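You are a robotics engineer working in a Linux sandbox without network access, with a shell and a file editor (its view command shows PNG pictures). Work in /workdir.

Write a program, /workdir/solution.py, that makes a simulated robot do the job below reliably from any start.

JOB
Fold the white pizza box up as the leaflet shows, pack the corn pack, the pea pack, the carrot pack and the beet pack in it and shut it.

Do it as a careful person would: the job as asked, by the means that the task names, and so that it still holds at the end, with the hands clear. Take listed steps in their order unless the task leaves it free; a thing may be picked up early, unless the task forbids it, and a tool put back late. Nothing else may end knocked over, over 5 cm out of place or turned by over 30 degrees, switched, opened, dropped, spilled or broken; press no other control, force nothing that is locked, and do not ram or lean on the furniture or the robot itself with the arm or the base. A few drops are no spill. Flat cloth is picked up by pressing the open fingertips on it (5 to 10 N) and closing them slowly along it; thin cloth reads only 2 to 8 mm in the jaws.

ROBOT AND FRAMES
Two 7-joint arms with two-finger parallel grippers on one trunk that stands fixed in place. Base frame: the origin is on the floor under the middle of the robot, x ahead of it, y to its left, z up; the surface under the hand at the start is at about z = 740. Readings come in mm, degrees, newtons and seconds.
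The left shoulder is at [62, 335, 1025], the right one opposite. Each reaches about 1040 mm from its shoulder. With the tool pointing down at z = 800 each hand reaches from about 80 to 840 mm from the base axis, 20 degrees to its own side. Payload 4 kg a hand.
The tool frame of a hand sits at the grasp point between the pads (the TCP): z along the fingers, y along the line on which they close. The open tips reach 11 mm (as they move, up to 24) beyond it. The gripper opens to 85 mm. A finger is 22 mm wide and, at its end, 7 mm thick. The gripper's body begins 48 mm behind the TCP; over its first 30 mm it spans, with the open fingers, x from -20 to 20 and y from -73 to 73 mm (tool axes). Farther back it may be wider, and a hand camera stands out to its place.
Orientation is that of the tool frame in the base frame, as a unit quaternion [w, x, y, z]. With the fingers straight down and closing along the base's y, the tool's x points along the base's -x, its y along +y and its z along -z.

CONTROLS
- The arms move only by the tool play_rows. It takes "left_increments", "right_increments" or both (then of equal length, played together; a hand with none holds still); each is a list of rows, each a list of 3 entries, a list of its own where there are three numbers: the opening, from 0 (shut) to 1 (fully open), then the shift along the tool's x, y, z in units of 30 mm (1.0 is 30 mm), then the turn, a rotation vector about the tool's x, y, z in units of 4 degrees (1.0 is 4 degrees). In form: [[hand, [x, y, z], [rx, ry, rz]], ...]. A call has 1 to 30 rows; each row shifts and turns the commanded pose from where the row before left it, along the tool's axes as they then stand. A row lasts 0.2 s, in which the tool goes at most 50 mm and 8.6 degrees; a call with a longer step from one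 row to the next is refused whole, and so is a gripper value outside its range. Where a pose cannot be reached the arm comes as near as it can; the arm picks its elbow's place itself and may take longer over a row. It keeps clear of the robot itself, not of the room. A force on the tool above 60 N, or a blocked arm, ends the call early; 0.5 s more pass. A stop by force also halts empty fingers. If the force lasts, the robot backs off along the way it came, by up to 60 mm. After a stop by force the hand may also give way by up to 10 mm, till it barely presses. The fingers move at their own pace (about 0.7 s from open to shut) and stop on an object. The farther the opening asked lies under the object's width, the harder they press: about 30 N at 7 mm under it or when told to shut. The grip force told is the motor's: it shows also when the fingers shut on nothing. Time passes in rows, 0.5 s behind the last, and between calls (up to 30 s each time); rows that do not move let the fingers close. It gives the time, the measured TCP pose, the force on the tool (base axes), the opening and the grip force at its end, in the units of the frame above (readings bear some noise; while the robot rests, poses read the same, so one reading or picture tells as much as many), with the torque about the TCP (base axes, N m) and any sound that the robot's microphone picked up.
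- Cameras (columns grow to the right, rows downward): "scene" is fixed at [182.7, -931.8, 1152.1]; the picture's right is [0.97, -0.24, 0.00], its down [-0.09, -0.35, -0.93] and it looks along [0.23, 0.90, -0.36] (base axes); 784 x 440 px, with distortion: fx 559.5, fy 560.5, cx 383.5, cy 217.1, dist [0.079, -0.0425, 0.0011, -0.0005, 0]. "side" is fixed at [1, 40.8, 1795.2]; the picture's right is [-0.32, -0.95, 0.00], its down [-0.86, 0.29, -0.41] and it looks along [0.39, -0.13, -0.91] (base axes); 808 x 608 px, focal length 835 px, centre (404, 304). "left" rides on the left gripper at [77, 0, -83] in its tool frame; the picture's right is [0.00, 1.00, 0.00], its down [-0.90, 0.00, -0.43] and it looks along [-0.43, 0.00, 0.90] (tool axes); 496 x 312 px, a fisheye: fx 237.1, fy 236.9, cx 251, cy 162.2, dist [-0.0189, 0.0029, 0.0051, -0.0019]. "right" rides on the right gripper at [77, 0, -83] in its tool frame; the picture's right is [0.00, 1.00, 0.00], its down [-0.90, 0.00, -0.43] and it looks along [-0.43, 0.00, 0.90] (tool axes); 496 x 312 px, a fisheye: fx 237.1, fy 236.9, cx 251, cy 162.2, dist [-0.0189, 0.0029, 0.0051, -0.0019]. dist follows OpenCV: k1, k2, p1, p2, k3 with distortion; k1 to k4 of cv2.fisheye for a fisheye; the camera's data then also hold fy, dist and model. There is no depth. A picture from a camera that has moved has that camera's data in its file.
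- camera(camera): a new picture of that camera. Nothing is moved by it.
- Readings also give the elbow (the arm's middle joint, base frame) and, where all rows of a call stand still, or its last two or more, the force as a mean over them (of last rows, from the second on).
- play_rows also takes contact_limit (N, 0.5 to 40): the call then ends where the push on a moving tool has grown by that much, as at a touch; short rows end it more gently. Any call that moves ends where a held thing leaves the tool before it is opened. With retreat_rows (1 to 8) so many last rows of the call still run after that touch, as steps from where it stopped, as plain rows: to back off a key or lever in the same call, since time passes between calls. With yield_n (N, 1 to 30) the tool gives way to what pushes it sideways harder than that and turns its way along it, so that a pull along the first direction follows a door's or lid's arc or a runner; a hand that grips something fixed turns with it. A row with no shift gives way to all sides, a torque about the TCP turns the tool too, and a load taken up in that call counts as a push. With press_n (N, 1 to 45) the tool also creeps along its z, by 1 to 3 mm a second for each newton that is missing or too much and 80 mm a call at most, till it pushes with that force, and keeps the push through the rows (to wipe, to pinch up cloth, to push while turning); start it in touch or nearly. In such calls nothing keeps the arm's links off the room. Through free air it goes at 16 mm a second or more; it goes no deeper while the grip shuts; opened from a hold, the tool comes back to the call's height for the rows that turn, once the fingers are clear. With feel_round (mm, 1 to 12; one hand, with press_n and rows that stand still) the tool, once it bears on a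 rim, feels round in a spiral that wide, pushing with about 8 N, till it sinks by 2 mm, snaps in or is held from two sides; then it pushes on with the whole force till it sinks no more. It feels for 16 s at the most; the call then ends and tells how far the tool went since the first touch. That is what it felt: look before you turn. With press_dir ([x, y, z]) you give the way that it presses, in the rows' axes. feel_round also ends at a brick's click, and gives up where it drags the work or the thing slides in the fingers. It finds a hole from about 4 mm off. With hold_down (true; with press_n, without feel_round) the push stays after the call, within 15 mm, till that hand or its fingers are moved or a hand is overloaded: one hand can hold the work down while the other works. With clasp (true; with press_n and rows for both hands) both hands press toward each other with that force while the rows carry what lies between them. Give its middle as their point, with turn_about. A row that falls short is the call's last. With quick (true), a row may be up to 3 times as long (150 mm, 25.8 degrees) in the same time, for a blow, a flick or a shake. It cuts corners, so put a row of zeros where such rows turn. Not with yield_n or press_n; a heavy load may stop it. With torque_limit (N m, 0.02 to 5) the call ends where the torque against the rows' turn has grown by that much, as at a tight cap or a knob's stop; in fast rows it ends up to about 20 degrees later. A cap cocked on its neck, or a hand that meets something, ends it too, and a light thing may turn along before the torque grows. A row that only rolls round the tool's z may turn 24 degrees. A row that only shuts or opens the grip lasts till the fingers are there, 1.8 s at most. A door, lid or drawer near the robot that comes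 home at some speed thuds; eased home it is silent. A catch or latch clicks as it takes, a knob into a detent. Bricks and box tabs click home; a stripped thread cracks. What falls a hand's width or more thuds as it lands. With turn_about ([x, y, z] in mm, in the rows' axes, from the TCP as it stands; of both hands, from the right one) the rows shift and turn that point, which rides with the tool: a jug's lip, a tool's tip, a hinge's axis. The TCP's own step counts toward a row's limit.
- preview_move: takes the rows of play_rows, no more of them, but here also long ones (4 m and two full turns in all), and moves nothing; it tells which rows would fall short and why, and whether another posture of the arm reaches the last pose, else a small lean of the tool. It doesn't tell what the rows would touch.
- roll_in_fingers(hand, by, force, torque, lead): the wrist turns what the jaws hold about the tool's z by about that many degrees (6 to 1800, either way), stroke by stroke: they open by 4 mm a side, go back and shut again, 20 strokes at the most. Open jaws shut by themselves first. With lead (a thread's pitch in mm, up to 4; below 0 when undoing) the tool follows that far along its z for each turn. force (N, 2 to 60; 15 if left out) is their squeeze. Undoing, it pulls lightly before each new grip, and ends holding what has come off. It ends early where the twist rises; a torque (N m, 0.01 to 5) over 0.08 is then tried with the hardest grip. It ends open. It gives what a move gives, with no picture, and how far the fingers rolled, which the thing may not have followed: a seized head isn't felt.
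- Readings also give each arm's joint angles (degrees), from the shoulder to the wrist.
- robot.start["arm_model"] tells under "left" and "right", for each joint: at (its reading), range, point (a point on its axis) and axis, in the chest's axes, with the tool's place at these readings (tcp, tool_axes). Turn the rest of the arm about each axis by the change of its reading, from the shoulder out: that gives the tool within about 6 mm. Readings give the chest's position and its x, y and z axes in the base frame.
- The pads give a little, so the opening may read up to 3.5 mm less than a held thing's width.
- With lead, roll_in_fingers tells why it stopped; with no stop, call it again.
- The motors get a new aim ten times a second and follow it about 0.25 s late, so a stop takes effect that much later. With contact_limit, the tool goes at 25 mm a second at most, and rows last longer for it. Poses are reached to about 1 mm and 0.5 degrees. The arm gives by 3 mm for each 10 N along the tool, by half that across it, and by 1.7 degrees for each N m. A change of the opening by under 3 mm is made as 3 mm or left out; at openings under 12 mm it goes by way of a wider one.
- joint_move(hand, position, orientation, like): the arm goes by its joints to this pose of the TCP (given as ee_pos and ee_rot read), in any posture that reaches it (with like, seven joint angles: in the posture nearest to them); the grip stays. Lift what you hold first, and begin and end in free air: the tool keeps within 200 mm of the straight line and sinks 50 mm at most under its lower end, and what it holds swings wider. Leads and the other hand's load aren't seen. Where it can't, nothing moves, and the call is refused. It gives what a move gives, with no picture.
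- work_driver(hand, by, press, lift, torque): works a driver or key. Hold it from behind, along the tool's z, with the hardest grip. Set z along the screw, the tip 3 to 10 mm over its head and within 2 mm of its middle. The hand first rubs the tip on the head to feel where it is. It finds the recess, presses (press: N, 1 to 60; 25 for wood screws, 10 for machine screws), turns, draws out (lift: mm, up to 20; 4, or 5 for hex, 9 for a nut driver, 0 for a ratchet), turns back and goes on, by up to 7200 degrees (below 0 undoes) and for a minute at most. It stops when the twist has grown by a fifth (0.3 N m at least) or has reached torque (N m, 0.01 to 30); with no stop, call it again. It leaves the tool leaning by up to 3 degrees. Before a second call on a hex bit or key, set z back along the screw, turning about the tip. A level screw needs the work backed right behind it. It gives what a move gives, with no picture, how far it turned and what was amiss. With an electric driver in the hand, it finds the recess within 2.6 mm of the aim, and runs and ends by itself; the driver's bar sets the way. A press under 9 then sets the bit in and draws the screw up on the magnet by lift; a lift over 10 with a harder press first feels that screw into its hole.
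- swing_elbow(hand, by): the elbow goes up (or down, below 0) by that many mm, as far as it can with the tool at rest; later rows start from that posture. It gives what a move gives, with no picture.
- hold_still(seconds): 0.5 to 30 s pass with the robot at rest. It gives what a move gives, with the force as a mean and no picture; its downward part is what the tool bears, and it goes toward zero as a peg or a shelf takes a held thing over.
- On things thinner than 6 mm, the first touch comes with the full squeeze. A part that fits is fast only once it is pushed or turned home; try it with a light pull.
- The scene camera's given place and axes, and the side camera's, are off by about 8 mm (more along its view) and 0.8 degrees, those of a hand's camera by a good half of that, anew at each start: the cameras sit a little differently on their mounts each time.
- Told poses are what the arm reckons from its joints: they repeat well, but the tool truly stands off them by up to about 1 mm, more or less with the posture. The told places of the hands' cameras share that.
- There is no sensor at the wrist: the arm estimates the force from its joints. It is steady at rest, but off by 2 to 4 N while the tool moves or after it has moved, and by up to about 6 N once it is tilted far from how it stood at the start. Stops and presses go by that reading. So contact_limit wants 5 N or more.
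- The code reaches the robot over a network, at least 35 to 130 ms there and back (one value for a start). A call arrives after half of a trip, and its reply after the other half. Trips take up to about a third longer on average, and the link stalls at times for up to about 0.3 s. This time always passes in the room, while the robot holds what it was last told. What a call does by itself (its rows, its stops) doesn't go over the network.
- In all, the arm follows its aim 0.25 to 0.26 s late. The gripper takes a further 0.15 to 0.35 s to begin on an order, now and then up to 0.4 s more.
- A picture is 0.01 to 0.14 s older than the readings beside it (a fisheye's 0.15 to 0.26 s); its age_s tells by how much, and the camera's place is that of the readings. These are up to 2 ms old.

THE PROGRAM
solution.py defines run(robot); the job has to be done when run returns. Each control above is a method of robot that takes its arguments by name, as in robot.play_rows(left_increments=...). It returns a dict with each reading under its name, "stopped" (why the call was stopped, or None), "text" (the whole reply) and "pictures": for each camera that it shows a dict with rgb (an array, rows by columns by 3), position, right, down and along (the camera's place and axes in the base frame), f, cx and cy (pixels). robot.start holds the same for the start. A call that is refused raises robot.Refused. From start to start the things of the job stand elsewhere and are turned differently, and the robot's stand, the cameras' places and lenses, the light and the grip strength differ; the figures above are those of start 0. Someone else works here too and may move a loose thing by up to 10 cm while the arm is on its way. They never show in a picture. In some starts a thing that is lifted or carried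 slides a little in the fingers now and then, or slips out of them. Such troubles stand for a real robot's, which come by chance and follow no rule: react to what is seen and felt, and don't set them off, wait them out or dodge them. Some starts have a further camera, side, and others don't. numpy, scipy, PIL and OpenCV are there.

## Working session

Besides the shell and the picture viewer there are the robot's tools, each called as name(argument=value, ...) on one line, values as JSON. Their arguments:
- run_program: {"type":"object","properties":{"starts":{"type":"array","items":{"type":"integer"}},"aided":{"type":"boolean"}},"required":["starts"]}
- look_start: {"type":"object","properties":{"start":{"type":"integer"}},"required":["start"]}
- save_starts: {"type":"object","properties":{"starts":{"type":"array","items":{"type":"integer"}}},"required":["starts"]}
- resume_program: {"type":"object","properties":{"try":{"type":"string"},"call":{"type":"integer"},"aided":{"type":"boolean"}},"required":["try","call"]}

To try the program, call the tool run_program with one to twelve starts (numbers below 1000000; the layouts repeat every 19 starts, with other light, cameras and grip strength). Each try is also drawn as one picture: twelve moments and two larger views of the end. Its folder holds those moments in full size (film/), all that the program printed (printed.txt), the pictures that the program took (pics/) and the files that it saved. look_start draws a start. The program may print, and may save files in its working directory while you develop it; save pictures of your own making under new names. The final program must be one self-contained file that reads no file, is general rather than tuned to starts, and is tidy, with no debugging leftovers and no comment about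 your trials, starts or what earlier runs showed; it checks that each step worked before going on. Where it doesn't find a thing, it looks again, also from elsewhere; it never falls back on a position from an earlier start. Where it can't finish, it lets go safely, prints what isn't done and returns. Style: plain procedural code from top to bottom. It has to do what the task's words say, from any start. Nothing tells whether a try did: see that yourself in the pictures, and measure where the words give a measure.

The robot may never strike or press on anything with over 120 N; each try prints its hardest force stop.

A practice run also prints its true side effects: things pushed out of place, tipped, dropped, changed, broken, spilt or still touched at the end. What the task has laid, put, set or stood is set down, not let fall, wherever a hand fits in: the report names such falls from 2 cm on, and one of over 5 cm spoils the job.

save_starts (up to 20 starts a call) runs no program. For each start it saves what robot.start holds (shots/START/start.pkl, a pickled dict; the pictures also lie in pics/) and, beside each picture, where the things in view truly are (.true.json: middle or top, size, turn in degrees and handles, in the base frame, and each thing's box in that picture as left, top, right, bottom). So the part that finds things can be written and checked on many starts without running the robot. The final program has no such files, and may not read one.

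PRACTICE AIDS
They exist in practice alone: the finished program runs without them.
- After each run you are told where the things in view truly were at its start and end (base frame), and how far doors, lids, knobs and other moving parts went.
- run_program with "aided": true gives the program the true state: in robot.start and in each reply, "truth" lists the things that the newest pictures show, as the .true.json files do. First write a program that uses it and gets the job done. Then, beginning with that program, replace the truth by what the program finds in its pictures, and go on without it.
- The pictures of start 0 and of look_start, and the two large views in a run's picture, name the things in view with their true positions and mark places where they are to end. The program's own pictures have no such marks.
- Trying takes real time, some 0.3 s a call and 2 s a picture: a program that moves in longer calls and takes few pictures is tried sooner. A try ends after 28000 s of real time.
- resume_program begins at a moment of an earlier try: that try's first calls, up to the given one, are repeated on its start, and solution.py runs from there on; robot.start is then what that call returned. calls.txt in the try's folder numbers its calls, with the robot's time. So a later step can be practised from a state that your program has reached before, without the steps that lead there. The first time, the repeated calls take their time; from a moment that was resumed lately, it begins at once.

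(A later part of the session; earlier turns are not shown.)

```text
truly, parts that move: white pizza box left side turns from 90 (shut) to 0 (open) degrees: -0 at the start, -0 to 142.8 on the way, 89.7 at the end; white pizza box left front ear turns from 90 (shut) to 0 (open) degrees: -0 at the start, -18.5 to 157 on the way, 89.6 at the end; white pizza box front wall turns from 90 (shut) to 0 (open) degrees: -0 at the start, -0 to 91.3 on the way, 89.4 at the end; white pizza box left back ear turns from 90 (shut) to 0 (open) degrees: 0 at the start, -18.5 to 157.8 on the way, 89.4 at the end; white pizza box wall top turns from 90 (shut) to 0 (open) degrees: -0 at the start, -0 to 95.2 on the way, 90 at the end; white pizza box inner wall turns from 90 (shut) to 0 (open) degrees: 0 at the start, 0 to 117.4 on the way, 89.2 at the end; white pizza box back wall turns from 90 (shut) to 0 (open) degrees: -0 at the start, -0.8 to 90.6 on the way, 87.6 at the end; white pizza box right side turns from 90 (shut) to 0 (open) degrees: -0 at the start, -0 to 141.3 on the way, 89.7 at the end
The box is folded, packed and shut.

start 222: the program ran to its end; ended at 889 s after 525 calls; force stops 0; side effects: none; picture: runs/070_start222/film.png
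truly, at the start (base frame, mm): white pizza box middle [343.0, -165.0, 741.0], turned 176.0 degrees; corn pack middle [417.0, 166.0, 753.0], turned 75.0 degrees; white pizza box inside top [343.0, -167.0, 743.0], turned 176.0 degrees; pea pack middle [441.0, 240.0, 753.0], turned 70.0 degrees; carrot pack middle [326.0, 196.0, 753.0], turned 68.0 degrees; beet pack middle [350.0, 270.0, 753.0], turned 74.0 degrees; white pizza box left front ear middle [457.0, -60.0, 741.0], turned to -0.0 degrees (shut 90.0, open 0.0); white pizza box left side middle [449.0, -172.0, 741.0], turned to -0.0 degrees (shut 90.0, open 0.0); white pizza box front wall middle [351.0, -53.0, 741.0], turned to -0.0 degrees (shut 90.0, open 0.0); white pizza box wall top middle [352.0, -25.0, 741.0], turned to -0.0 degrees (shut 90.0, open 0.0); white pizza box inner wall middle [354.0, 3.0, 741.0], turned to 0.0 degrees (shut 90.0, open 0.0); pack tray middle [383.0, 218.0, 745.0], turned 72.0 degrees; box folding leaflet middle [669.0, -240.0, 873.0], turned -107.0 degrees; white pizza box left back ear middle [441.0, -283.0, 741.0], turned to 0.0 degrees (shut 90.0, open 0.0); white pizza box right front ear middle [244.0, -45.0, 741.0], turned to -0.0 degrees (shut 90.0, open 0.0); white pizza box back wall middle [335.0, -276.0, 741.0], turned to -0.0 degrees (shut 90.0, open 0.0)
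truly, at the end (base frame, mm): white pizza box middle [419.0, -39.0, 741.0], turned 180.0 degrees; corn pack middle [382.0, -71.0, 752.0], turned 89.0 degrees; white pizza box inside top [419.0, -41.0, 743.0], turned 180.0 degrees; pea pack middle [450.0, -73.0, 752.0], turned 90.0 degrees; carrot pack middle [384.0, -8.0, 752.0], turned 89.0 degrees; beet pack middle [453.0, -9.0, 752.0], turned 91.0 degrees; white pizza box wall top middle [419.0, 44.0, 792.0], turned to 87.6 degrees (shut 90.0, open 0.0); white pizza box lid middle [419.0, -46.0, 789.0], turned to 94.0 degrees (shut 90.0, open 0.0); white pizza box inner wall middle [419.0, 41.0, 767.0], turned to 91.6 degrees (shut 90.0, open 0.0); white pizza box front wall middle [419.0, 48.0, 767.0], turned to 89.4 degrees (shut 90.0, open 0.0); white pizza box lid flap middle [419.0, 36.0, 766.0], turned to 85.7 degrees (shut 90.0, open 0.0); white pizza box right front ear middle [367.0, 45.0, 767.0], turned to 89.6 degrees (shut 90.0, open 0.0); white pizza box left front ear middle [471.0, 44.0, 767.0], turned to 89.6 degrees (shut 90.0, open 0.0); white pizza box right lid wing middle [344.0, -43.0, 770.0], turned to 95.3 degrees (shut 90.0, open 0.0); white pizza box right side middle [337.0, -39.0, 767.0], turned to 89.7 degrees (shut 90.0, open 0.0); white pizza box left lid wing middle [494.0, -44.0, 770.0], turned to 96.1 degrees (shut 90.0, open 0.0)
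truly, parts that move: white pizza box left front ear turns from 90 (shut) to 0 (open) degrees: -0 at the start, -14.1 to 155.6 on the way, 89.6 at the end; white pizza box left side turns from 90 (shut) to 0 (open) degrees: -0 at the start, -0 to 141.3 on the way, 89.7 at the end; white pizza box front wall turns from 90 (shut) to 0 (open) degrees: -0 at the start, -0 to 91.6 on the way, 89.4 at the end; white pizza box wall top turns from 90 (shut) to 0 (open) degrees: -0 at the start, -0 to 95.2 on the way, 87.6 at the end; white pizza box inner wall turns from 90 (shut) to 0 (open) degrees: 0 at the start, 0 to 121.2 on the way, 91.6 at the end; white pizza box left back ear turns from 90 (shut) to 0 (open) degrees: 0 at the start, -14.1 to 157.8 on the way, 89.4 at the end; white pizza box right front ear turns from 90 (shut) to 0 (open) degrees: -0 at the start, -14.4 to 157 on the way, 89.6 at the end; white pizza box back wall turns from 90 (shut) to 0 (open) degrees: -0 at the start, -1.3 to 90.6 on the way, 87.6 at the end
The box is folded, packed and shut.

start 223: the program ran to its end; ended at 919 s after 540 calls; force stops 0; side effects: none; picture: runs/070_start223/film.png
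truly, at the start (base frame, mm): white pizza box middle [483.0, -72.0, 741.0], turned -180.0 degrees; corn pack middle [462.0, 331.0, 753.0], turned -167.0 degrees; white pizza box inside top [483.0, -74.0, 743.0], turned -180.0 degrees; pea pack middle [385.0, 319.0, 753.0], turned -172.0 degrees; carrot pack middle [478.0, 237.0, 753.0], turned -174.0 degrees; beet pack middle [401.0, 224.0, 753.0], turned -168.0 degrees; pack tray middle [432.0, 278.0, 745.0], turned -170.0 degrees; white pizza box right side middle [376.0, -72.0, 741.0], turned to -0.0 degrees (shut 90.0, open 0.0); white pizza box back wall middle [483.0, -184.0, 741.0], turned to -0.0 degrees (shut 90.0, open 0.0); white pizza box right back ear middle [376.0, -183.0, 741.0], turned to 0.0 degrees (shut 90.0, open 0.0); white pizza box front wall middle [483.0, 40.0, 741.0], turned to -0.0 degrees (shut 90.0, open 0.0); white pizza box left side middle [589.0, -72.0, 741.0], turned to -0.0 degrees (shut 90.0, open 0.0); white pizza box right front ear middle [376.0, 41.0, 741.0], turned to -0.0 degrees (shut 90.0, open 0.0); white pizza box wall top middle [483.0, 68.0, 741.0], turned to -0.0 degrees (shut 90.0, open 0.0); white pizza box left back ear middle [589.0, -183.0, 741.0], turned to 0.0 degrees (shut 90.0, open 0.0); white pizza box inner wall middle [483.0, 96.0, 741.0], turned to 0.0 degrees (shut 90.0, open 0.0)
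truly, at the end (base frame, mm): white pizza box middle [420.0, -41.0, 741.0], turned -180.0 degrees; corn pack middle [388.0, -75.0, 752.0], turned -90.0 degrees; white pizza box inside top [420.0, -43.0, 743.0], turned -180.0 degrees; pea pack middle [456.0, -75.0, 752.0], turned -89.0 degrees; carrot pack middle [389.0, -10.0, 752.0], turned -90.0 degrees; beet pack middle [455.0, -11.0, 752.0], turned -90.0 degrees; white pizza box wall top middle [420.0, 42.0, 792.0], turned to 86.5 degrees (shut 90.0, open 0.0); white pizza box lid middle [420.0, -48.0, 789.0], turned to 94.1 degrees (shut 90.0, open 0.0); white pizza box inner wall middle [420.0, 39.0, 767.0], turned to 92.7 degrees (shut 90.0, open 0.0); white pizza box front wall middle [420.0, 46.0, 767.0], turned to 89.4 degrees (shut 90.0, open 0.0); white pizza box lid flap middle [420.0, 34.0, 766.0], turned to 85.7 degrees (shut 90.0, open 0.0); white pizza box right front ear middle [367.0, 42.0, 767.0], turned to 89.6 degrees (shut 90.0, open 0.0); white pizza box left front ear middle [472.0, 42.0, 767.0], turned to 89.6 degrees (shut 90.0, open 0.0); white pizza box right lid wing middle [345.0, -46.0, 770.0], turned to 96.9 degrees (shut 90.0, open 0.0); white pizza box right side middle [338.0, -41.0, 767.0], turned to 89.7 degrees (shut 90.0, open 0.0); white pizza box left lid wing middle [494.0, -45.0, 770.0], turned to 96.5 degrees (shut 90.0, open 0.0)
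truly, parts that move: white pizza box right side turns from 90 (shut) to 0 (open) degrees: -0 at the start, -0 to 140.8 on the way, 89.7 at the end; white pizza box back wall turns from 90 (shut) to 0 (open) degrees: -0 at the start, -1.1 to 90.6 on the way, 87.6 at the end; white pizza box right back ear turns from 90 (shut) to 0 (open) degrees: 0 at the start, -13 to 158.1 on the way, 89.4 at the end; white pizza box front wall turns from 90 (shut) to 0 (open) degrees: -0 at the start, -0 to 91.7 on the way, 89.4 at the end; white pizza box left side turns from 90 (shut) to 0 (open) degrees: -0 at the start, -0 to 141.4 on the way, 89.7 at the end; white pizza box right front ear turns from 90 (shut) to 0 (open) degrees: -0 at the start, -13.1 to 157 on the way, 89.6 at the end; white pizza box wall top turns from 90 (shut) to 0 (open) degrees: -0 at the start, -0 to 95.2 on the way, 86.5 at the end; white pizza box left back ear turns from 90 (shut) to 0 (open) degrees: 0 at the start, -14.2 to 157.6 on the way, 89.4 at the end
Setback: the carrot pack is not between the fingers
The box is folded, packed and shut.

start 224: the program ran to its end; ended at 914 s after 528 calls; force stops 0; side effects: none; picture: runs/070_start224/film.png
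truly, at the start (base frame, mm): white pizza box middle [423.0, -194.0, 741.0], turned 179.0 degrees; corn pack middle [437.0, 90.0, 753.0], turned 93.0 degrees; white pizza box inside top [423.0, -196.0, 743.0], turned 179.0 degrees; pea pack middle [437.0, 168.0, 753.0], turned 88.0 degrees; carrot pack middle [341.0, 90.0, 753.0], turned 86.0 degrees; beet pack middle [341.0, 168.0, 753.0], turned 92.0 degrees; pack tray middle [389.0, 129.0, 745.0], turned 90.0 degrees; box folding leaflet middle [705.0, -169.0, 873.0], turned -96.0 degrees; white pizza box left side middle [530.0, -196.0, 741.0], turned to -0.0 degrees (shut 90.0, open 0.0); white pizza box left back ear middle [528.0, -307.0, 741.0], turned to 0.0 degrees (shut 90.0, open 0.0); white pizza box inner wall middle [426.0, -26.0, 741.0], turned to 0.0 degrees (shut 90.0, open 0.0); white pizza box back wall middle [421.0, -306.0, 741.0], turned to -0.0 degrees (shut 90.0, open 0.0); white pizza box left front ear middle [531.0, -83.0, 741.0], turned to -0.0 degrees (shut 90.0, open 0.0); white pizza box front wall middle [425.0, -82.0, 741.0], turned to -0.0 degrees (shut 90.0, open 0.0); white pizza box wall top middle [425.0, -54.0, 741.0], turned to -0.0 degrees (shut 90.0, open 0.0); white pizza box right side middle [316.0, -192.0, 741.0], turned to -0.0 degrees (shut 90.0, open 0.0)
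truly, at the end (base frame, mm): white pizza box middle [420.0, -64.0, 741.0], turned -180.0 degrees; corn pack middle [385.0, -96.0, 752.0], turned 91.0 degrees; white pizza box inside top [420.0, -65.0, 743.0], turned -180.0 degrees; pea pack middle [453.0, -97.0, 752.0], turned 90.0 degrees; carrot pack middle [386.0, -34.0, 752.0], turned 90.0 degrees; beet pack middle [455.0, -34.0, 752.0], turned 90.0 degrees; white pizza box wall top middle [420.0, 20.0, 793.0], turned to 73.0 degrees (shut 90.0, open 0.0); white pizza box lid middle [420.0, -71.0, 790.0], turned to 93.5 degrees (shut 90.0, open 0.0); white pizza box inner wall middle [420.0, 16.0, 769.0], turned to 105.9 degrees (shut 90.0, open 0.0); white pizza box lid flap middle [420.0, 12.0, 767.0], turned to 86.3 degrees (shut 90.0, open 0.0); white pizza box front wall middle [420.0, 23.0, 767.0], turned to 89.7 degrees (shut 90.0, open 0.0); white pizza box right front ear middle [367.0, 20.0, 767.0], turned to 89.6 degrees (shut 90.0, open 0.0); white pizza box left front ear middle [472.0, 20.0, 767.0], turned to 89.6 degrees (shut 90.0, open 0.0); white pizza box right lid wing middle [345.0, -68.0, 770.0], turned to 95.2 degrees (shut 90.0, open 0.0); white pizza box right side middle [338.0, -64.0, 767.0], turned to 89.4 degrees (shut 90.0, open 0.0); white pizza box left lid wing middle [495.0, -68.0, 770.0], turned to 96.6 degrees (shut 90.0, open 0.0)
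truly, parts that move: white pizza box left side turns from 90 (shut) to 0 (open) degrees: -0 at the start, -0 to 142.4 on the way, 89.4 at the end; white pizza box left back ear turns from 90 (shut) to 0 (open) degrees: 0 at the start, -17.6 to 157.7 on the way, 89.4 at the end; white pizza box inner wall turns from 90 (shut) to 0 (open) degrees: 0 at the start, 0 to 120.7 on the way, 105.9 at the end; white pizza box back wall turns from 90 (shut) to 0 (open) degrees: -0 at the start, -0.3 to 90.6 on the way, 87.8 at the end; white pizza box left front ear turns from 90 (shut) to 0 (open) degrees: -0 at the start, -17.6 to 156.1 on the way, 89.6 at the end; white pizza box front wall turns from 90 (shut) to 0 (open) degrees: -0 at the start, -0 to 91.5 on the way, 89.7 at the end; white pizza box wall top turns from 90 (shut) to 0 (open) degrees: -0 at the start, -0 to 82.5 on the way, 73 at the end; white pizza box right side turns from 90 (shut) to 0 (open) degrees: -0 at the start, -0 to 141 on the way, 89.4 at the end
The box is folded, packed and shut.

start 225: the program ran to its end; ended at 1036 s after 626 calls; force stops 0; side effects: none; picture: runs/070_start225/film.png
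truly, at the start (base frame, mm): white pizza box middle [458.0, -164.0, 741.0], turned 172.0 degrees; corn pack middle [475.0, 138.0, 753.0], turned 93.0 degrees; white pizza box inside top [458.0, -166.0, 743.0], turned 172.0 degrees; pea pack middle [475.0, 216.0, 753.0], turned 88.0 degrees; carrot pack middle [379.0, 138.0, 753.0], turned 86.0 degrees; beet pack middle [379.0, 216.0, 753.0], turned 92.0 degrees; white pizza box front wall middle [473.0, -54.0, 741.0], turned to -0.0 degrees (shut 90.0, open 0.0); white pizza box wall top middle [477.0, -26.0, 741.0], turned to -0.0 degrees (shut 90.0, open 0.0); pack tray middle [427.0, 177.0, 745.0], turned 90.0 degrees; white pizza box right front ear middle [368.0, -39.0, 741.0], turned to -0.0 degrees (shut 90.0, open 0.0); white pizza box inner wall middle [481.0, 2.0, 741.0], turned to -0.0 degrees (shut 90.0, open 0.0); white pizza box right side middle [352.0, -150.0, 741.0], turned to -0.0 degrees (shut 90.0, open 0.0); box folding leaflet middle [698.0, -111.0, 873.0], turned -91.0 degrees; white pizza box left front ear middle [579.0, -67.0, 741.0], turned to -0.0 degrees (shut 90.0, open 0.0); white pizza box left side middle [564.0, -179.0, 741.0], turned to -0.0 degrees (shut 90.0, open 0.0); white pizza box back wall middle [443.0, -275.0, 741.0], turned to -0.0 degrees (shut 90.0, open 0.0)
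truly, at the end (base frame, mm): white pizza box middle [424.0, -41.0, 741.0], turned 178.0 degrees; corn pack middle [388.0, -75.0, 752.0], turned 88.0 degrees; white pizza box inside top [424.0, -43.0, 743.0], turned 178.0 degrees; pea pack middle [456.0, -76.0, 752.0], turned 88.0 degrees; carrot pack middle [391.0, -10.0, 752.0], turned 87.0 degrees; beet pack middle [459.0, -13.0, 752.0], turned 88.0 degrees; white pizza box wall top middle [427.0, 42.0, 792.0], turned to 89.2 degrees (shut 90.0, open 0.0); white pizza box lid middle [424.0, -48.0, 789.0], turned to 94.2 degrees (shut 90.0, open 0.0); white pizza box inner wall middle [427.0, 38.0, 767.0], turned to 90.0 degrees (shut 90.0, open 0.0); white pizza box front wall middle [427.0, 45.0, 767.0], turned to 89.4 degrees (shut 90.0, open 0.0); white pizza box lid flap middle [427.0, 34.0, 766.0], turned to 85.6 degrees (shut 90.0, open 0.0); white pizza box left front ear middle [479.0, 40.0, 767.0], turned to 89.6 degrees (shut 90.0, open 0.0); white pizza box right lid wing middle [349.0, -43.0, 769.0], turned to 94.2 degrees (shut 90.0, open 0.0); white pizza box right side middle [343.0, -39.0, 767.0], turned to 89.7 degrees (shut 90.0, open 0.0); white pizza box left lid wing middle [499.0, -48.0, 770.0], turned to 96.6 degrees (shut 90.0, open 0.0); white pizza box left side middle [506.0, -44.0, 767.0], turned to 89.7 degrees (shut 90.0, open 0.0)
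truly, parts that move: white pizza box front wall turns from 90 (shut) to 0 (open) degrees: -0 at the start, -0 to 92 on the way, 89.4 at the end; white pizza box wall top turns from 90 (shut) to 0 (open) degrees: -0 at the start, -0 to 95.3 on the way, 89.2 at the end; white pizza box right front ear turns from 90 (shut) to 0 (open) degrees: -0 at the start, -12.5 to 157.2 on the way, 89.6 at the end; white pizza box inner wall turns from 90 (shut) to 0 (open) degrees: -0 at the start, -0 to 121 on the way, 90 at the end; white pizza box right side turns from 90 (shut) to 0 (open) degrees: -0 at the start, -0 to 140.6 on the way, 89.7 at the end; white pizza box left front ear turns from 90 (shut) to 0 (open) degrees: -0 at the start, -13.4 to 155.1 on the way, 89.6 at the end; white pizza box left side turns from 90 (shut) to 0 (open) degrees: -0 at the start, -0 to 141 on the way, 89.7 at the end; white pizza box back wall turns from 90 (shut) to 0 (open) degrees: -0 at the start, -1.7 to 90.6 on the way, 87.6 at the end
Setback: the pea pack is not between the fingers
The box is folded, packed and shut.

start 226: the program ran to its end; ended at 893 s after 535 calls; force stops 0; side effects: none; picture: runs/070_start226/film.png
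truly, at the start (base frame, mm): white pizza box middle [424.0, -173.0, 741.0], turned 174.0 degrees; corn pack middle [464.0, 269.0, 753.0], turned -152.0 degrees; white pizza box inside top [424.0, -174.0, 743.0], turned 174.0 degrees; pea pack middle [393.0, 236.0, 753.0], turned -157.0 degrees; carrot pack middle [505.0, 183.0, 753.0], turned -159.0 degrees; beet pack middle [434.0, 149.0, 753.0], turned -153.0 degrees; white pizza box front wall middle [435.0, -62.0, 741.0], turned to -0.0 degrees (shut 90.0, open 0.0); white pizza box wall top middle [438.0, -33.0, 741.0], turned to -0.0 degrees (shut 90.0, open 0.0); white pizza box left side middle [530.0, -184.0, 741.0], turned to -0.0 degrees (shut 90.0, open 0.0); white pizza box left front ear middle [542.0, -72.0, 741.0], turned to -0.0 degrees (shut 90.0, open 0.0); pack tray middle [449.0, 209.0, 745.0], turned -155.0 degrees; white pizza box inner wall middle [441.0, -5.0, 741.0], turned to 0.0 degrees (shut 90.0, open 0.0); white pizza box right side middle [318.0, -162.0, 741.0], turned to -0.0 degrees (shut 90.0, open 0.0); white pizza box right front ear middle [330.0, -50.0, 741.0], turned to -0.0 degrees (shut 90.0, open 0.0); white pizza box back wall middle [413.0, -284.0, 741.0], turned to -0.0 degrees (shut 90.0, open 0.0); white pizza box left back ear middle [519.0, -294.0, 741.0], turned to 0.0 degrees (shut 90.0, open 0.0)
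truly, at the end (base frame, mm): white pizza box middle [421.0, -40.0, 741.0], turned 180.0 degrees; corn pack middle [390.0, -73.0, 752.0], turned -90.0 degrees; white pizza box inside top [421.0, -42.0, 743.0], turned 180.0 degrees; pea pack middle [456.0, -75.0, 752.0], turned -90.0 degrees; carrot pack middle [389.0, -10.0, 752.0], turned -90.0 degrees; beet pack middle [456.0, -11.0, 752.0], turned -90.0 degrees; white pizza box wall top middle [421.0, 43.0, 792.0], turned to 88.2 degrees (shut 90.0, open 0.0); white pizza box lid middle [421.0, -47.0, 789.0], turned to 94.3 degrees (shut 90.0, open 0.0); white pizza box inner wall middle [421.0, 39.0, 767.0], turned to 91.0 degrees (shut 90.0, open 0.0); white pizza box front wall middle [421.0, 47.0, 767.0], turned to 89.4 degrees (shut 90.0, open 0.0); white pizza box lid flap middle [421.0, 35.0, 766.0], turned to 85.5 degrees (shut 90.0, open 0.0); white pizza box right front ear middle [369.0, 43.0, 767.0], turned to 89.6 degrees (shut 90.0, open 0.0); white pizza box left front ear middle [473.0, 43.0, 767.0], turned to 89.6 degrees (shut 90.0, open 0.0); white pizza box right lid wing middle [346.0, -44.0, 769.0], turned to 95.5 degrees (shut 90.0, open 0.0); white pizza box right side middle [339.0, -40.0, 767.0], turned to 89.7 degrees (shut 90.0, open 0.0); white pizza box left lid wing middle [495.0, -45.0, 769.0], turned to 96.9 degrees (shut 90.0, open 0.0)
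truly, parts that move: white pizza box front wall turns from 90 (shut) to 0 (open) degrees: -0 at the start, -0 to 91.5 on the way, 89.4 at the end; white pizza box wall top turns from 90 (shut) to 0 (open) degrees: -0 at the start, -0 to 95.2 on the way, 88.2 at the end; white pizza box left side turns from 90 (shut) to 0 (open) degrees: -0 at the start, -0 to 141.6 on the way, 89.7 at the end; white pizza box left front ear turns from 90 (shut) to 0 (open) degrees: -0 at the start, -14.6 to 155.1 on the way, 89.6 at the end; white pizza box inner wall turns from 90 (shut) to 0 (open) degrees: 0 at the start, 0 to 121 on the way, 91 at the end; white pizza box right side turns from 90 (shut) to 0 (open) degrees: -0 at the start, -0 to 141.3 on the way, 89.7 at the end; white pizza box right front ear turns from 90 (shut) to 0 (open) degrees: -0 at the start, -14.1 to 157.2 on the way, 89.6 at the end; white pizza box back wall turns from 90 (shut) to 0 (open) degrees: -0 at the start, -1.1 to 90.6 on the way, 87.6 at the end
The box is folded, packed and shut.

start 227: the program ran to its end; ended at 977 s after 607 calls; force stops 0; side effects: none; picture: runs/070_start227/film.png
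truly, at the start (base frame, mm): white pizza box middle [432.0, -138.0, 741.0], turned 166.0 degrees; corn pack middle [500.0, 278.0, 753.0], turned 177.0 degrees; white pizza box inside top [432.0, -140.0, 743.0], turned 166.0 degrees; pea pack middle [423.0, 285.0, 753.0], turned 172.0 degrees; carrot pack middle [491.0, 182.0, 753.0], turned 170.0 degrees; beet pack middle [413.0, 190.0, 753.0], turned 176.0 degrees; white pizza box front wall middle [460.0, -30.0, 741.0], turned to -0.0 degrees (shut 90.0, open 0.0); white pizza box wall top middle [467.0, -3.0, 741.0], turned to -0.0 degrees (shut 90.0, open 0.0); white pizza box inner wall middle [474.0, 24.0, 741.0], turned to 0.0 degrees (shut 90.0, open 0.0); white pizza box left front ear middle [564.0, -56.0, 741.0], turned to -0.0 degrees (shut 90.0, open 0.0); white pizza box right front ear middle [357.0, -3.0, 741.0], turned to -0.0 degrees (shut 90.0, open 0.0); white pizza box left side middle [536.0, -165.0, 741.0], turned to -0.0 degrees (shut 90.0, open 0.0); pack tray middle [457.0, 234.0, 745.0], turned 174.0 degrees; white pizza box right side middle [329.0, -112.0, 741.0], turned to 0.0 degrees (shut 90.0, open 0.0); white pizza box back wall middle [405.0, -247.0, 741.0], turned to -0.0 degrees (shut 90.0, open 0.0); white pizza box left back ear middle [508.0, -273.0, 741.0], turned to 0.0 degrees (shut 90.0, open 0.0)
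truly, at the end (base frame, mm): white pizza box middle [421.0, -39.0, 741.0], turned -180.0 degrees; corn pack middle [385.0, -73.0, 752.0], turned 91.0 degrees; white pizza box inside top [421.0, -41.0, 743.0], turned -180.0 degrees; pea pack middle [452.0, -73.0, 752.0], turned 91.0 degrees; carrot pack middle [384.0, -9.0, 752.0], turned 90.0 degrees; beet pack middle [452.0, -10.0, 752.0], turned 91.0 degrees; white pizza box wall top middle [420.0, 44.0, 792.0], turned to 87.7 degrees (shut 90.0, open 0.0); white pizza box lid middle [421.0, -46.0, 789.0], turned to 94.0 degrees (shut 90.0, open 0.0); white pizza box inner wall middle [420.0, 41.0, 767.0], turned to 91.5 degrees (shut 90.0, open 0.0); white pizza box front wall middle [420.0, 48.0, 767.0], turned to 89.4 degrees (shut 90.0, open 0.0); white pizza box lid flap middle [420.0, 36.0, 766.0], turned to 85.7 degrees (shut 90.0, open 0.0); white pizza box left front ear middle [472.0, 45.0, 767.0], turned to 89.6 degrees (shut 90.0, open 0.0); white pizza box right lid wing middle [345.0, -44.0, 770.0], turned to 95.2 degrees (shut 90.0, open 0.0); white pizza box right side middle [339.0, -40.0, 767.0], turned to 89.8 degrees (shut 90.0, open 0.0); white pizza box left lid wing middle [495.0, -43.0, 770.0], turned to 96.6 degrees (shut 90.0, open 0.0); white pizza box left side middle [502.0, -39.0, 767.0], turned to 89.7 degrees (shut 90.0, open 0.0)
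truly, parts that move: white pizza box front wall turns from 90 (shut) to 0 (open) degrees: -0 at the start, -0 to 91.5 on the way, 89.4 at the end; white pizza box wall top turns from 90 (shut) to 0 (open) degrees: -0 at the start, -0 to 95.3 on the way, 87.7 at the end; white pizza box inner wall turns from 90 (shut) to 0 (open) degrees: 0 at the start, 0 to 120.5 on the way, 91.5 at the end; white pizza box left front ear turns from 90 (shut) to 0 (open) degrees: -0 at the start, -13.2 to 156.4 on the way, 89.6 at the end; white pizza box right front ear turns from 90 (shut) to 0 (open) degrees: -0 at the start, -16.3 to 157 on the way, 89.6 at the end; white pizza box left side turns from 90 (shut) to 0 (open) degrees: -0 at the start, -0 to 140.9 on the way, 89.7 at the end; white pizza box right side turns from 90 (shut) to 0 (open) degrees: 0 at the start, 0 to 142 on the way, 89.8 at the end; white pizza box back wall turns from 90 (shut) to 0 (open) degrees: -0 at the start, -1.9 to 90.6 on the way, 87.6 at the end
The box is folded, packed and shut.

start 228: the program ran to its end; ended at 861 s after 524 calls; force stops 0; side effects: none; picture: runs/070_start228/film.png
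truly, at the start (base frame, mm): white pizza box middle [387.0, -125.0, 741.0], turned -173.0 degrees; corn pack middle [336.0, 221.0, 753.0], turned -88.0 degrees; white pizza box inside top [387.0, -127.0, 743.0], turned -173.0 degrees; pea pack middle [334.0, 143.0, 753.0], turned -93.0 degrees; carrot pack middle [432.0, 219.0, 753.0], turned -95.0 degrees; beet pack middle [430.0, 141.0, 753.0], turned -89.0 degrees; box folding leaflet middle [701.0, -128.0, 873.0], turned -91.0 degrees; white pizza box left side middle [493.0, -112.0, 741.0], turned to -0.0 degrees (shut 90.0, open 0.0); white pizza box left back ear middle [507.0, -222.0, 741.0], turned to 0.0 degrees (shut 90.0, open 0.0); white pizza box back wall middle [401.0, -236.0, 741.0], turned to -0.0 degrees (shut 90.0, open 0.0); pack tray middle [383.0, 181.0, 745.0], turned -91.0 degrees; white pizza box left front ear middle [478.0, 0.0, 741.0], turned to -0.0 degrees (shut 90.0, open 0.0); white pizza box left lid wing middle [511.0, -333.0, 741.0], turned to 0.0 degrees (shut 90.0, open 0.0); white pizza box front wall middle [373.0, -14.0, 741.0], turned to -0.0 degrees (shut 90.0, open 0.0); white pizza box lid middle [415.0, -342.0, 741.0], turned to 0.0 degrees (shut 90.0, open 0.0); white pizza box wall top middle [369.0, 14.0, 741.0], turned to -0.0 degrees (shut 90.0, open 0.0)
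truly, at the end (base frame, mm): white pizza box middle [425.0, -33.0, 741.0], turned 179.0 degrees; corn pack middle [393.0, -68.0, 752.0], turned -90.0 degrees; white pizza box inside top [425.0, -35.0, 743.0], turned 179.0 degrees; pea pack middle [460.0, -68.0, 752.0], turned -90.0 degrees; carrot pack middle [393.0, -4.0, 752.0], turned -90.0 degrees; beet pack middle [461.0, -4.0, 752.0], turned -89.0 degrees; white pizza box wall top middle [426.0, 50.0, 792.0], turned to 89.7 degrees (shut 90.0, open 0.0); white pizza box lid middle [425.0, -40.0, 789.0], turned to 94.4 degrees (shut 90.0, open 0.0); white pizza box inner wall middle [426.0, 46.0, 767.0], turned to 89.5 degrees (shut 90.0, open 0.0); white pizza box front wall middle [426.0, 54.0, 767.0], turned to 89.4 degrees (shut 90.0, open 0.0); white pizza box right front ear middle [373.0, 51.0, 767.0], turned to 89.6 degrees (shut 90.0, open 0.0); white pizza box lid flap middle [425.0, 42.0, 765.0], turned to 85.4 degrees (shut 90.0, open 0.0); white pizza box left front ear middle [478.0, 50.0, 767.0], turned to 89.6 degrees (shut 90.0, open 0.0); white pizza box right lid wing middle [350.0, -37.0, 769.0], turned to 95.9 degrees (shut 90.0, open 0.0); white pizza box right side middle [343.0, -32.0, 767.0], turned to 89.7 degrees (shut 90.0, open 0.0); white pizza box left lid wing middle [499.0, -38.0, 769.0], turned to 96.9 degrees (shut 90.0, open 0.0)
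truly, parts that move: white pizza box left side turns from 90 (shut) to 0 (open) degrees: -0 at the start, -0 to 140.7 on the way, 89.7 at the end; white pizza box left back ear turns from 90 (shut) to 0 (open) degrees: 0 at the start, -12.7 to 157.9 on the way, 89.4 at the end; white pizza box back wall turns from 90 (shut) to 0 (open) degrees: -0 at the start, -1.6 to 90.5 on the way, 87.6 at the end; white pizza box left front ear turns from 90 (shut) to 0 (open) degrees: -0 at the start, -12.7 to 155.4 on the way, 89.6 at the end; white pizza box left lid wing turns from 90 (shut) to 0 (open) degrees: 0 at the start, 0 to 163 on the way, 96.9 at the end; white pizza box front wall turns from 90 (shut) to 0 (open) degrees: -0 at the start, -0 to 91.7 on the way, 89.4 at the end; white pizza box lid turns from 90 (shut) to 0 (open) degrees: 0 at the start, -1.3 to 94.4 on the way, 94.4 at the end; white pizza box wall top turns from 90 (shut) to 0 (open) degrees: -0 at the start, -0 to 95.2 on the way, 89.7 at the end
The box is folded, packed and shut.

start 229: the program ran to its end; ended at 855 s after 520 calls; force stops 0; side effects: none; picture: runs/070_start229/film.png
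truly, at the start (base frame, mm): white pizza box middle [394.0, -196.0, 741.0], turned 175.0 degrees; corn pack middle [385.0, 170.0, 753.0], turned 55.0 degrees; white pizza box inside top [394.0, -197.0, 743.0], turned 175.0 degrees; pea pack middle [433.0, 232.0, 753.0], turned 50.0 degrees; carrot pack middle [309.0, 230.0, 753.0], turned 48.0 degrees; beet pack middle [358.0, 291.0, 753.0], turned 54.0 degrees; pack tray middle [371.0, 231.0, 745.0], turned 52.0 degrees; white pizza box front wall middle [405.0, -84.0, 741.0], turned to -0.0 degrees (shut 90.0, open 0.0); white pizza box left front ear middle [511.0, -94.0, 741.0], turned to -0.0 degrees (shut 90.0, open 0.0); white pizza box wall top middle [407.0, -56.0, 741.0], turned to -0.0 degrees (shut 90.0, open 0.0); white pizza box inner wall middle [410.0, -28.0, 741.0], turned to 0.0 degrees (shut 90.0, open 0.0); white pizza box left side middle [500.0, -206.0, 741.0], turned to -0.0 degrees (shut 90.0, open 0.0); white pizza box right front ear middle [299.0, -74.0, 741.0], turned to -0.0 degrees (shut 90.0, open 0.0); box folding leaflet middle [699.0, -209.0, 873.0], turned -73.0 degrees; white pizza box right side middle [288.0, -186.0, 741.0], turned to -0.0 degrees (shut 90.0, open 0.0); white pizza box back wall middle [384.0, -307.0, 741.0], turned to -0.0 degrees (shut 90.0, open 0.0)
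truly, at the end (base frame, mm): white pizza box middle [423.0, -40.0, 741.0], turned 179.0 degrees; corn pack middle [387.0, -72.0, 752.0], turned 89.0 degrees; white pizza box inside top [423.0, -41.0, 743.0], turned 179.0 degrees; pea pack middle [456.0, -74.0, 752.0], turned 90.0 degrees; carrot pack middle [389.0, -8.0, 752.0], turned 89.0 degrees; beet pack middle [455.0, -11.0, 752.0], turned 90.0 degrees; white pizza box wall top middle [424.0, 44.0, 792.0], turned to 86.7 degrees (shut 90.0, open 0.0); white pizza box lid middle [423.0, -47.0, 789.0], turned to 94.2 degrees (shut 90.0, open 0.0); white pizza box inner wall middle [424.0, 40.0, 767.0], turned to 92.5 degrees (shut 90.0, open 0.0); white pizza box front wall middle [424.0, 47.0, 767.0], turned to 89.4 degrees (shut 90.0, open 0.0); white pizza box lid flap middle [424.0, 36.0, 766.0], turned to 85.6 degrees (shut 90.0, open 0.0); white pizza box left front ear middle [476.0, 43.0, 767.0], turned to 89.6 degrees (shut 90.0, open 0.0); white pizza box right lid wing middle [348.0, -43.0, 769.0], turned to 95.9 degrees (shut 90.0, open 0.0); white pizza box right side middle [341.0, -38.0, 767.0], turned to 89.7 degrees (shut 90.0, open 0.0); white pizza box left lid wing middle [498.0, -45.0, 769.0], turned to 96.5 degrees (shut 90.0, open 0.0); white pizza box left side middle [504.0, -41.0, 767.0], turned to 89.7 degrees (shut 90.0, open 0.0)
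truly, parts that move: white pizza box front wall turns from 90 (shut) to 0 (open) degrees: -0 at the start, -0 to 91.6 on the way, 89.4 at the end; white pizza box left front ear turns from 90 (shut) to 0 (open) degrees: -0 at the start, -13.3 to 156.3 on the way, 89.6 at the end; white pizza box wall top turns from 90 (shut) to 0 (open) degrees: -0 at the start, -0 to 95.3 on the way, 86.7 at the end; white pizza box inner wall turns from 90 (shut) to 0 (open) degrees: 0 at the start, 0 to 120.6 on the way, 92.5 at the end; white pizza box left side turns from 90 (shut) to 0 (open) degrees: -0 at the start, -0 to 141 on the way, 89.7 at the end; white pizza box right front ear turns from 90 (shut) to 0 (open) degrees: -0 at the start, -14 to 156.8 on the way, 89.6 at the end; white pizza box right side turns from 90 (shut) to 0 (open) degrees: -0 at the start, -0 to 141.3 on the way, 89.7 at the end; white pizza box back wall turns from 90 (shut) to 0 (open) degrees: -0 at the start, -1.5 to 90.6 on the way, 87.6 at the end
The box is folded, packed and shut.

start 230: the program ran to its end; ended at 966 s after 569 calls; force stops 0; side effects: none; picture: runs/070_start230/film.png
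truly, at the start (base frame, mm): white pizza box middle [448.0, -135.0, 741.0], turned 141.0 degrees; corn pack middle [497.0, 144.0, 753.0], turned 98.0 degrees; white pizza box inside top [447.0, -137.0, 743.0], turned 141.0 degrees; pea pack middle [490.0, 222.0, 753.0], turned 93.0 degrees; carrot pack middle [402.0, 136.0, 753.0], turned 91.0 degrees; beet pack middle [395.0, 214.0, 753.0], turned 97.0 degrees; pack tray middle [446.0, 179.0, 745.0], turned 95.0 degrees; white pizza box front wall middle [518.0, -48.0, 741.0], turned to -0.0 degrees (shut 90.0, open 0.0); white pizza box right side middle [365.0, -68.0, 741.0], turned to 0.0 degrees (shut 90.0, open 0.0); white pizza box wall top middle [536.0, -26.0, 741.0], turned to -0.0 degrees (shut 90.0, open 0.0); white pizza box right front ear middle [436.0, 19.0, 741.0], turned to -0.0 degrees (shut 90.0, open 0.0); white pizza box left side middle [531.0, -202.0, 741.0], turned to -0.0 degrees (shut 90.0, open 0.0); white pizza box back wall middle [378.0, -222.0, 741.0], turned to -0.0 degrees (shut 90.0, open 0.0); white pizza box inner wall middle [554.0, -5.0, 741.0], turned to -0.0 degrees (shut 90.0, open 0.0); white pizza box left front ear middle [602.0, -115.0, 741.0], turned to -0.0 degrees (shut 90.0, open 0.0); white pizza box right back ear middle [295.0, -155.0, 741.0], turned to 0.0 degrees (shut 90.0, open 0.0)
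truly, at the end (base frame, mm): white pizza box middle [421.0, -41.0, 741.0], turned -180.0 degrees; corn pack middle [386.0, -75.0, 752.0], turned 91.0 degrees; white pizza box inside top [421.0, -43.0, 743.0], turned -180.0 degrees; pea pack middle [454.0, -74.0, 752.0], turned 91.0 degrees; carrot pack middle [386.0, -10.0, 752.0], turned 90.0 degrees; beet pack middle [454.0, -10.0, 752.0], turned 91.0 degrees; white pizza box wall top middle [421.0, 42.0, 792.0], turned to 87.5 degrees (shut 90.0, open 0.0); white pizza box lid middle [421.0, -48.0, 788.0], turned to 94.5 degrees (shut 90.0, open 0.0); white pizza box inner wall middle [421.0, 38.0, 767.0], turned to 91.7 degrees (shut 90.0, open 0.0); white pizza box front wall middle [421.0, 46.0, 767.0], turned to 89.4 degrees (shut 90.0, open 0.0); white pizza box lid flap middle [421.0, 34.0, 765.0], turned to 85.3 degrees (shut 90.0, open 0.0); white pizza box right front ear middle [368.0, 42.0, 767.0], turned to 89.6 degrees (shut 90.0, open 0.0); white pizza box left front ear middle [473.0, 42.0, 767.0], turned to 89.6 degrees (shut 90.0, open 0.0); white pizza box right lid wing middle [346.0, -46.0, 769.0], turned to 97.8 degrees (shut 90.0, open 0.0); white pizza box right side middle [339.0, -41.0, 767.0], turned to 89.7 degrees (shut 90.0, open 0.0); white pizza box left lid wing middle [496.0, -46.0, 769.0], turned to 96.2 degrees (shut 90.0, open 0.0)
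truly, parts that move: white pizza box front wall turns from 90 (shut) to 0 (open) degrees: -0 at the start, -0 to 91.2 on the way, 89.4 at the end; white pizza box right side turns from 90 (shut) to 0 (open) degrees: 0 at the start, 0 to 143.1 on the way, 89.7 at the end; white pizza box wall top turns from 90 (shut) to 0 (open) degrees: -0 at the start, -0 to 95.3 on the way, 87.5 at the end; white pizza box right front ear turns from 90 (shut) to 0 (open) degrees: -0 at the start, -19.4 to 157.4 on the way, 89.6 at the end; white pizza box left side turns from 90 (shut) to 0 (open) degrees: -0 at the start, -0 to 140.6 on the way, 89.7 at the end; white pizza box back wall turns from 90 (shut) to 0 (open) degrees: -0 at the start, -1.7 to 90.6 on the way, 87.6 at the end; white pizza box inner wall turns from 90 (shut) to 0 (open) degrees: -0 at the start, -0 to 121.2 on the way, 91.7 at the end; white pizza box left front ear turns from 90 (shut) to 0 (open) degrees: -0 at the start, -12.6 to 156.6 on the way, 89.6 at the end
The box is folded, packed and shut.
```

View /workdir/runs/070_start220/film.png

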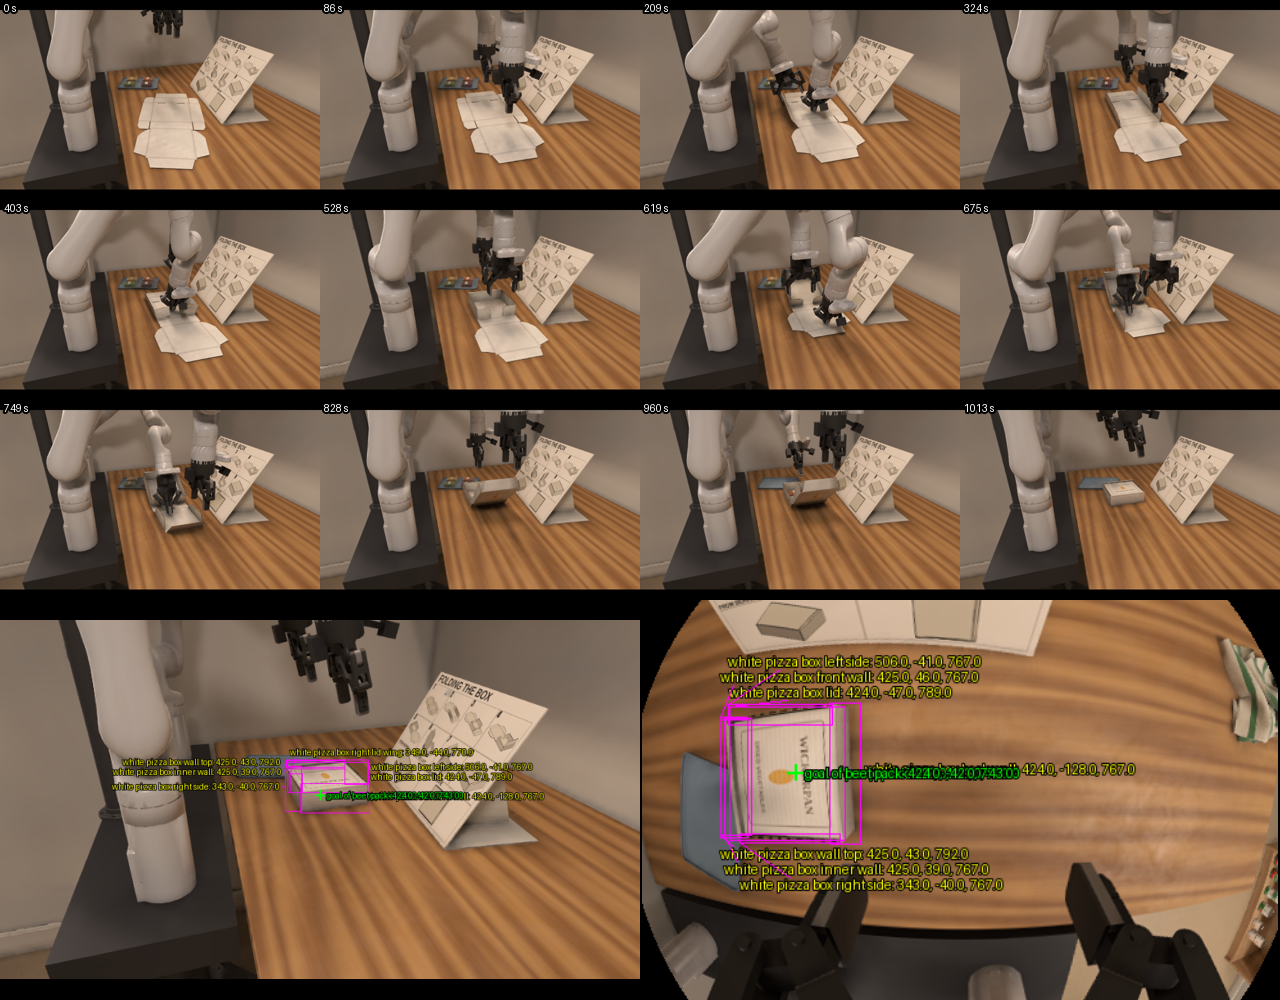

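```bash
cd /workdir/runs/070_start224 && ls . film && ls pics | tail -5 && head -5 calls.txt && grep -n -i 'click' calls.txt | head; grep -n 'joint_move' calls.txt | cut -c1-150
```

```text
.:
calls.txt
film
film.png
pics
printed.txt
solution.py

film:
00_0s.png
01_73s.png
02_153s.png
03_273s.png
04_404s.png
05_457s.png
06_534s.png
07_637s.png
08_712s.png
09_801s.png
10_861s.png
11_914s.png
551_left.png
552_right.json
552_right.png
553_scene.json
553_scene.png
1 1.2 s play_rows
2 2.5 s play_rows
3 10.2 s joint_move
4 21.0 s joint_move
5 21.8 s play_rows
3:3 10.2 s joint_move
4:4 21.0 s joint_move
22:22 45.7 s joint_move
23:23 49.3 s joint_move
97:97 172.0 s joint_move
98:98 178.1 s joint_move
211:211 348.6 s joint_move
233:233 387.8 s joint_move
238:238 400.4 s joint_move
239:239 402.6 s joint_move
364:364 629.1 s joint_move
365:365 630.6 s joint_move
499:499 857.1 s joint_move
521:521 904.8 s joint_move
522:522 908.9 s joint_move
```

```bash
cd /workdir && cat mont.py; a=$(ls runs/070_start220/pics/*_left.png | sort -t/ -k4 -n | tail -6 | head -5 | tail -3); b=$(ls runs/070_start224/pics/*_left.png | sort -t/ -k4 -n | tail -3); echo $a $b; python3 mont.py 3 1 $a $b; sed -n 205,240p runs/070_start224/calls.txt | tr '\n' ';'; echo; cat rs
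```

```text
import sys
from PIL import Image
# usage: mont.py cols scale file[:l,t,r,b][@180] ...
cols=int(sys.argv[1]); sc=float(sys.argv[2]); ims=[]
for a in sys.argv[3:]:
    r=0
    if '@' in a: a,r=a.split('@')
    if ':' in a:
        a,c=a.split(':'); im=Image.open(a).convert('RGB').crop(tuple(map(int,c.split(','))))
    else: im=Image.open(a).convert('RGB')
    if r: im=im.rotate(int(r),expand=True)
    ims.append(im.resize((int(im.width*sc),int(im.height*sc)),Image.LANCZOS))
w=max(i.width for i in ims); h=max(i.height for i in ims)
W=Image.new('RGB',(w*cols,h*((len(ims)+cols-1)//cols)))
for k,i in enumerate(ims): W.paste(i,(w*(k%cols),h*(k//cols)))
W.save('/workdir/a.png')
runs/070_start220/pics/601_left.png runs/070_start220/pics/603_left.png runs/070_start220/pics/608_left.png runs/070_start224/pics/523_left.png runs/070_start224/pics/528_left.png runs/070_start224/pics/551_left.png
205 337.8 s play_rows;206 340.4 s play_rows;207 342.1 s play_rows;208 342.2 s camera;209 342.4 s camera;210 342.5 s camera;211 348.6 s joint_move;212 350.2 s play_rows;213 353.0 s play_rows;214 355.1 s play_rows;215 357.2 s play_rows;216 358.3 s play_rows;217 359.7 s play_rows;218 361.6 s play_rows;219 363.0 s play_rows;220 366.6 s hold_still;221 368.4 s play_rows;222 370.7 s play_rows;223 371.9 s play_rows;224 373.6 s play_rows;225 374.6 s play_rows;226 375.6 s play_rows;227 376.7 s play_rows;228 379.3 s hold_still;229 380.4 s play_rows;230 382.8 s play_rows;231 385.2 s play_rows;232 386.4 s play_rows;233 387.8 s joint_move;234 389.6 s play_rows;235 391.9 s play_rows;236 393.1 s play_rows;237 394.3 s play_rows;238 400.4 s joint_move;239 402.6 s joint_move;240 404.2 s play_rows;
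#!/usr/bin/env python3
# ./rs RUN CALL 'code' : builds solution.py that resumes with the program's state of that call
import sys,pickle,os,subprocess,textwrap
run,n,code=sys.argv[1],int(sys.argv[2]),sys.argv[3]
p=f'/workdir/runs/{run}/'
if os.path.exists(p+'states.pkl'):
    f=open(p+'states.pkl','rb')
    while True:
        k,st=pickle.load(f)
        if k==n: break
else:
    l=[l for l in pickle.load(open(p+'looks.pkl','rb')) if l['call']<=n and 'after' in l][-1]
    st=dict(box=l['after'],mounts=l['mounts'],locked=l['locked'],spot=l['spot'],clicks=0,command={})
st['box'].setdefault('down','base')
open('/workdir/dev/_rs.py','w').write(f'''
_run = run
def run(robot):
    vars(state).update(pickle.loads({pickle.dumps(st)!r}))
    D.ncall = {n}; absorb(robot.start)
    state.robot, state.reading = robot, robot.start
    state.command = {{h: Pose(*p) for h, p in state.command.items()}}
    if 'left_ee_pos' not in state.reading: call('hold_still', seconds=0.5)
    state.command = state.command or {{h: measured(h) for h in HANDS}}
'''+textwrap.indent(code,'    ')+'\n')
subprocess.run(['/workdir/mk','_rs.py'])
```

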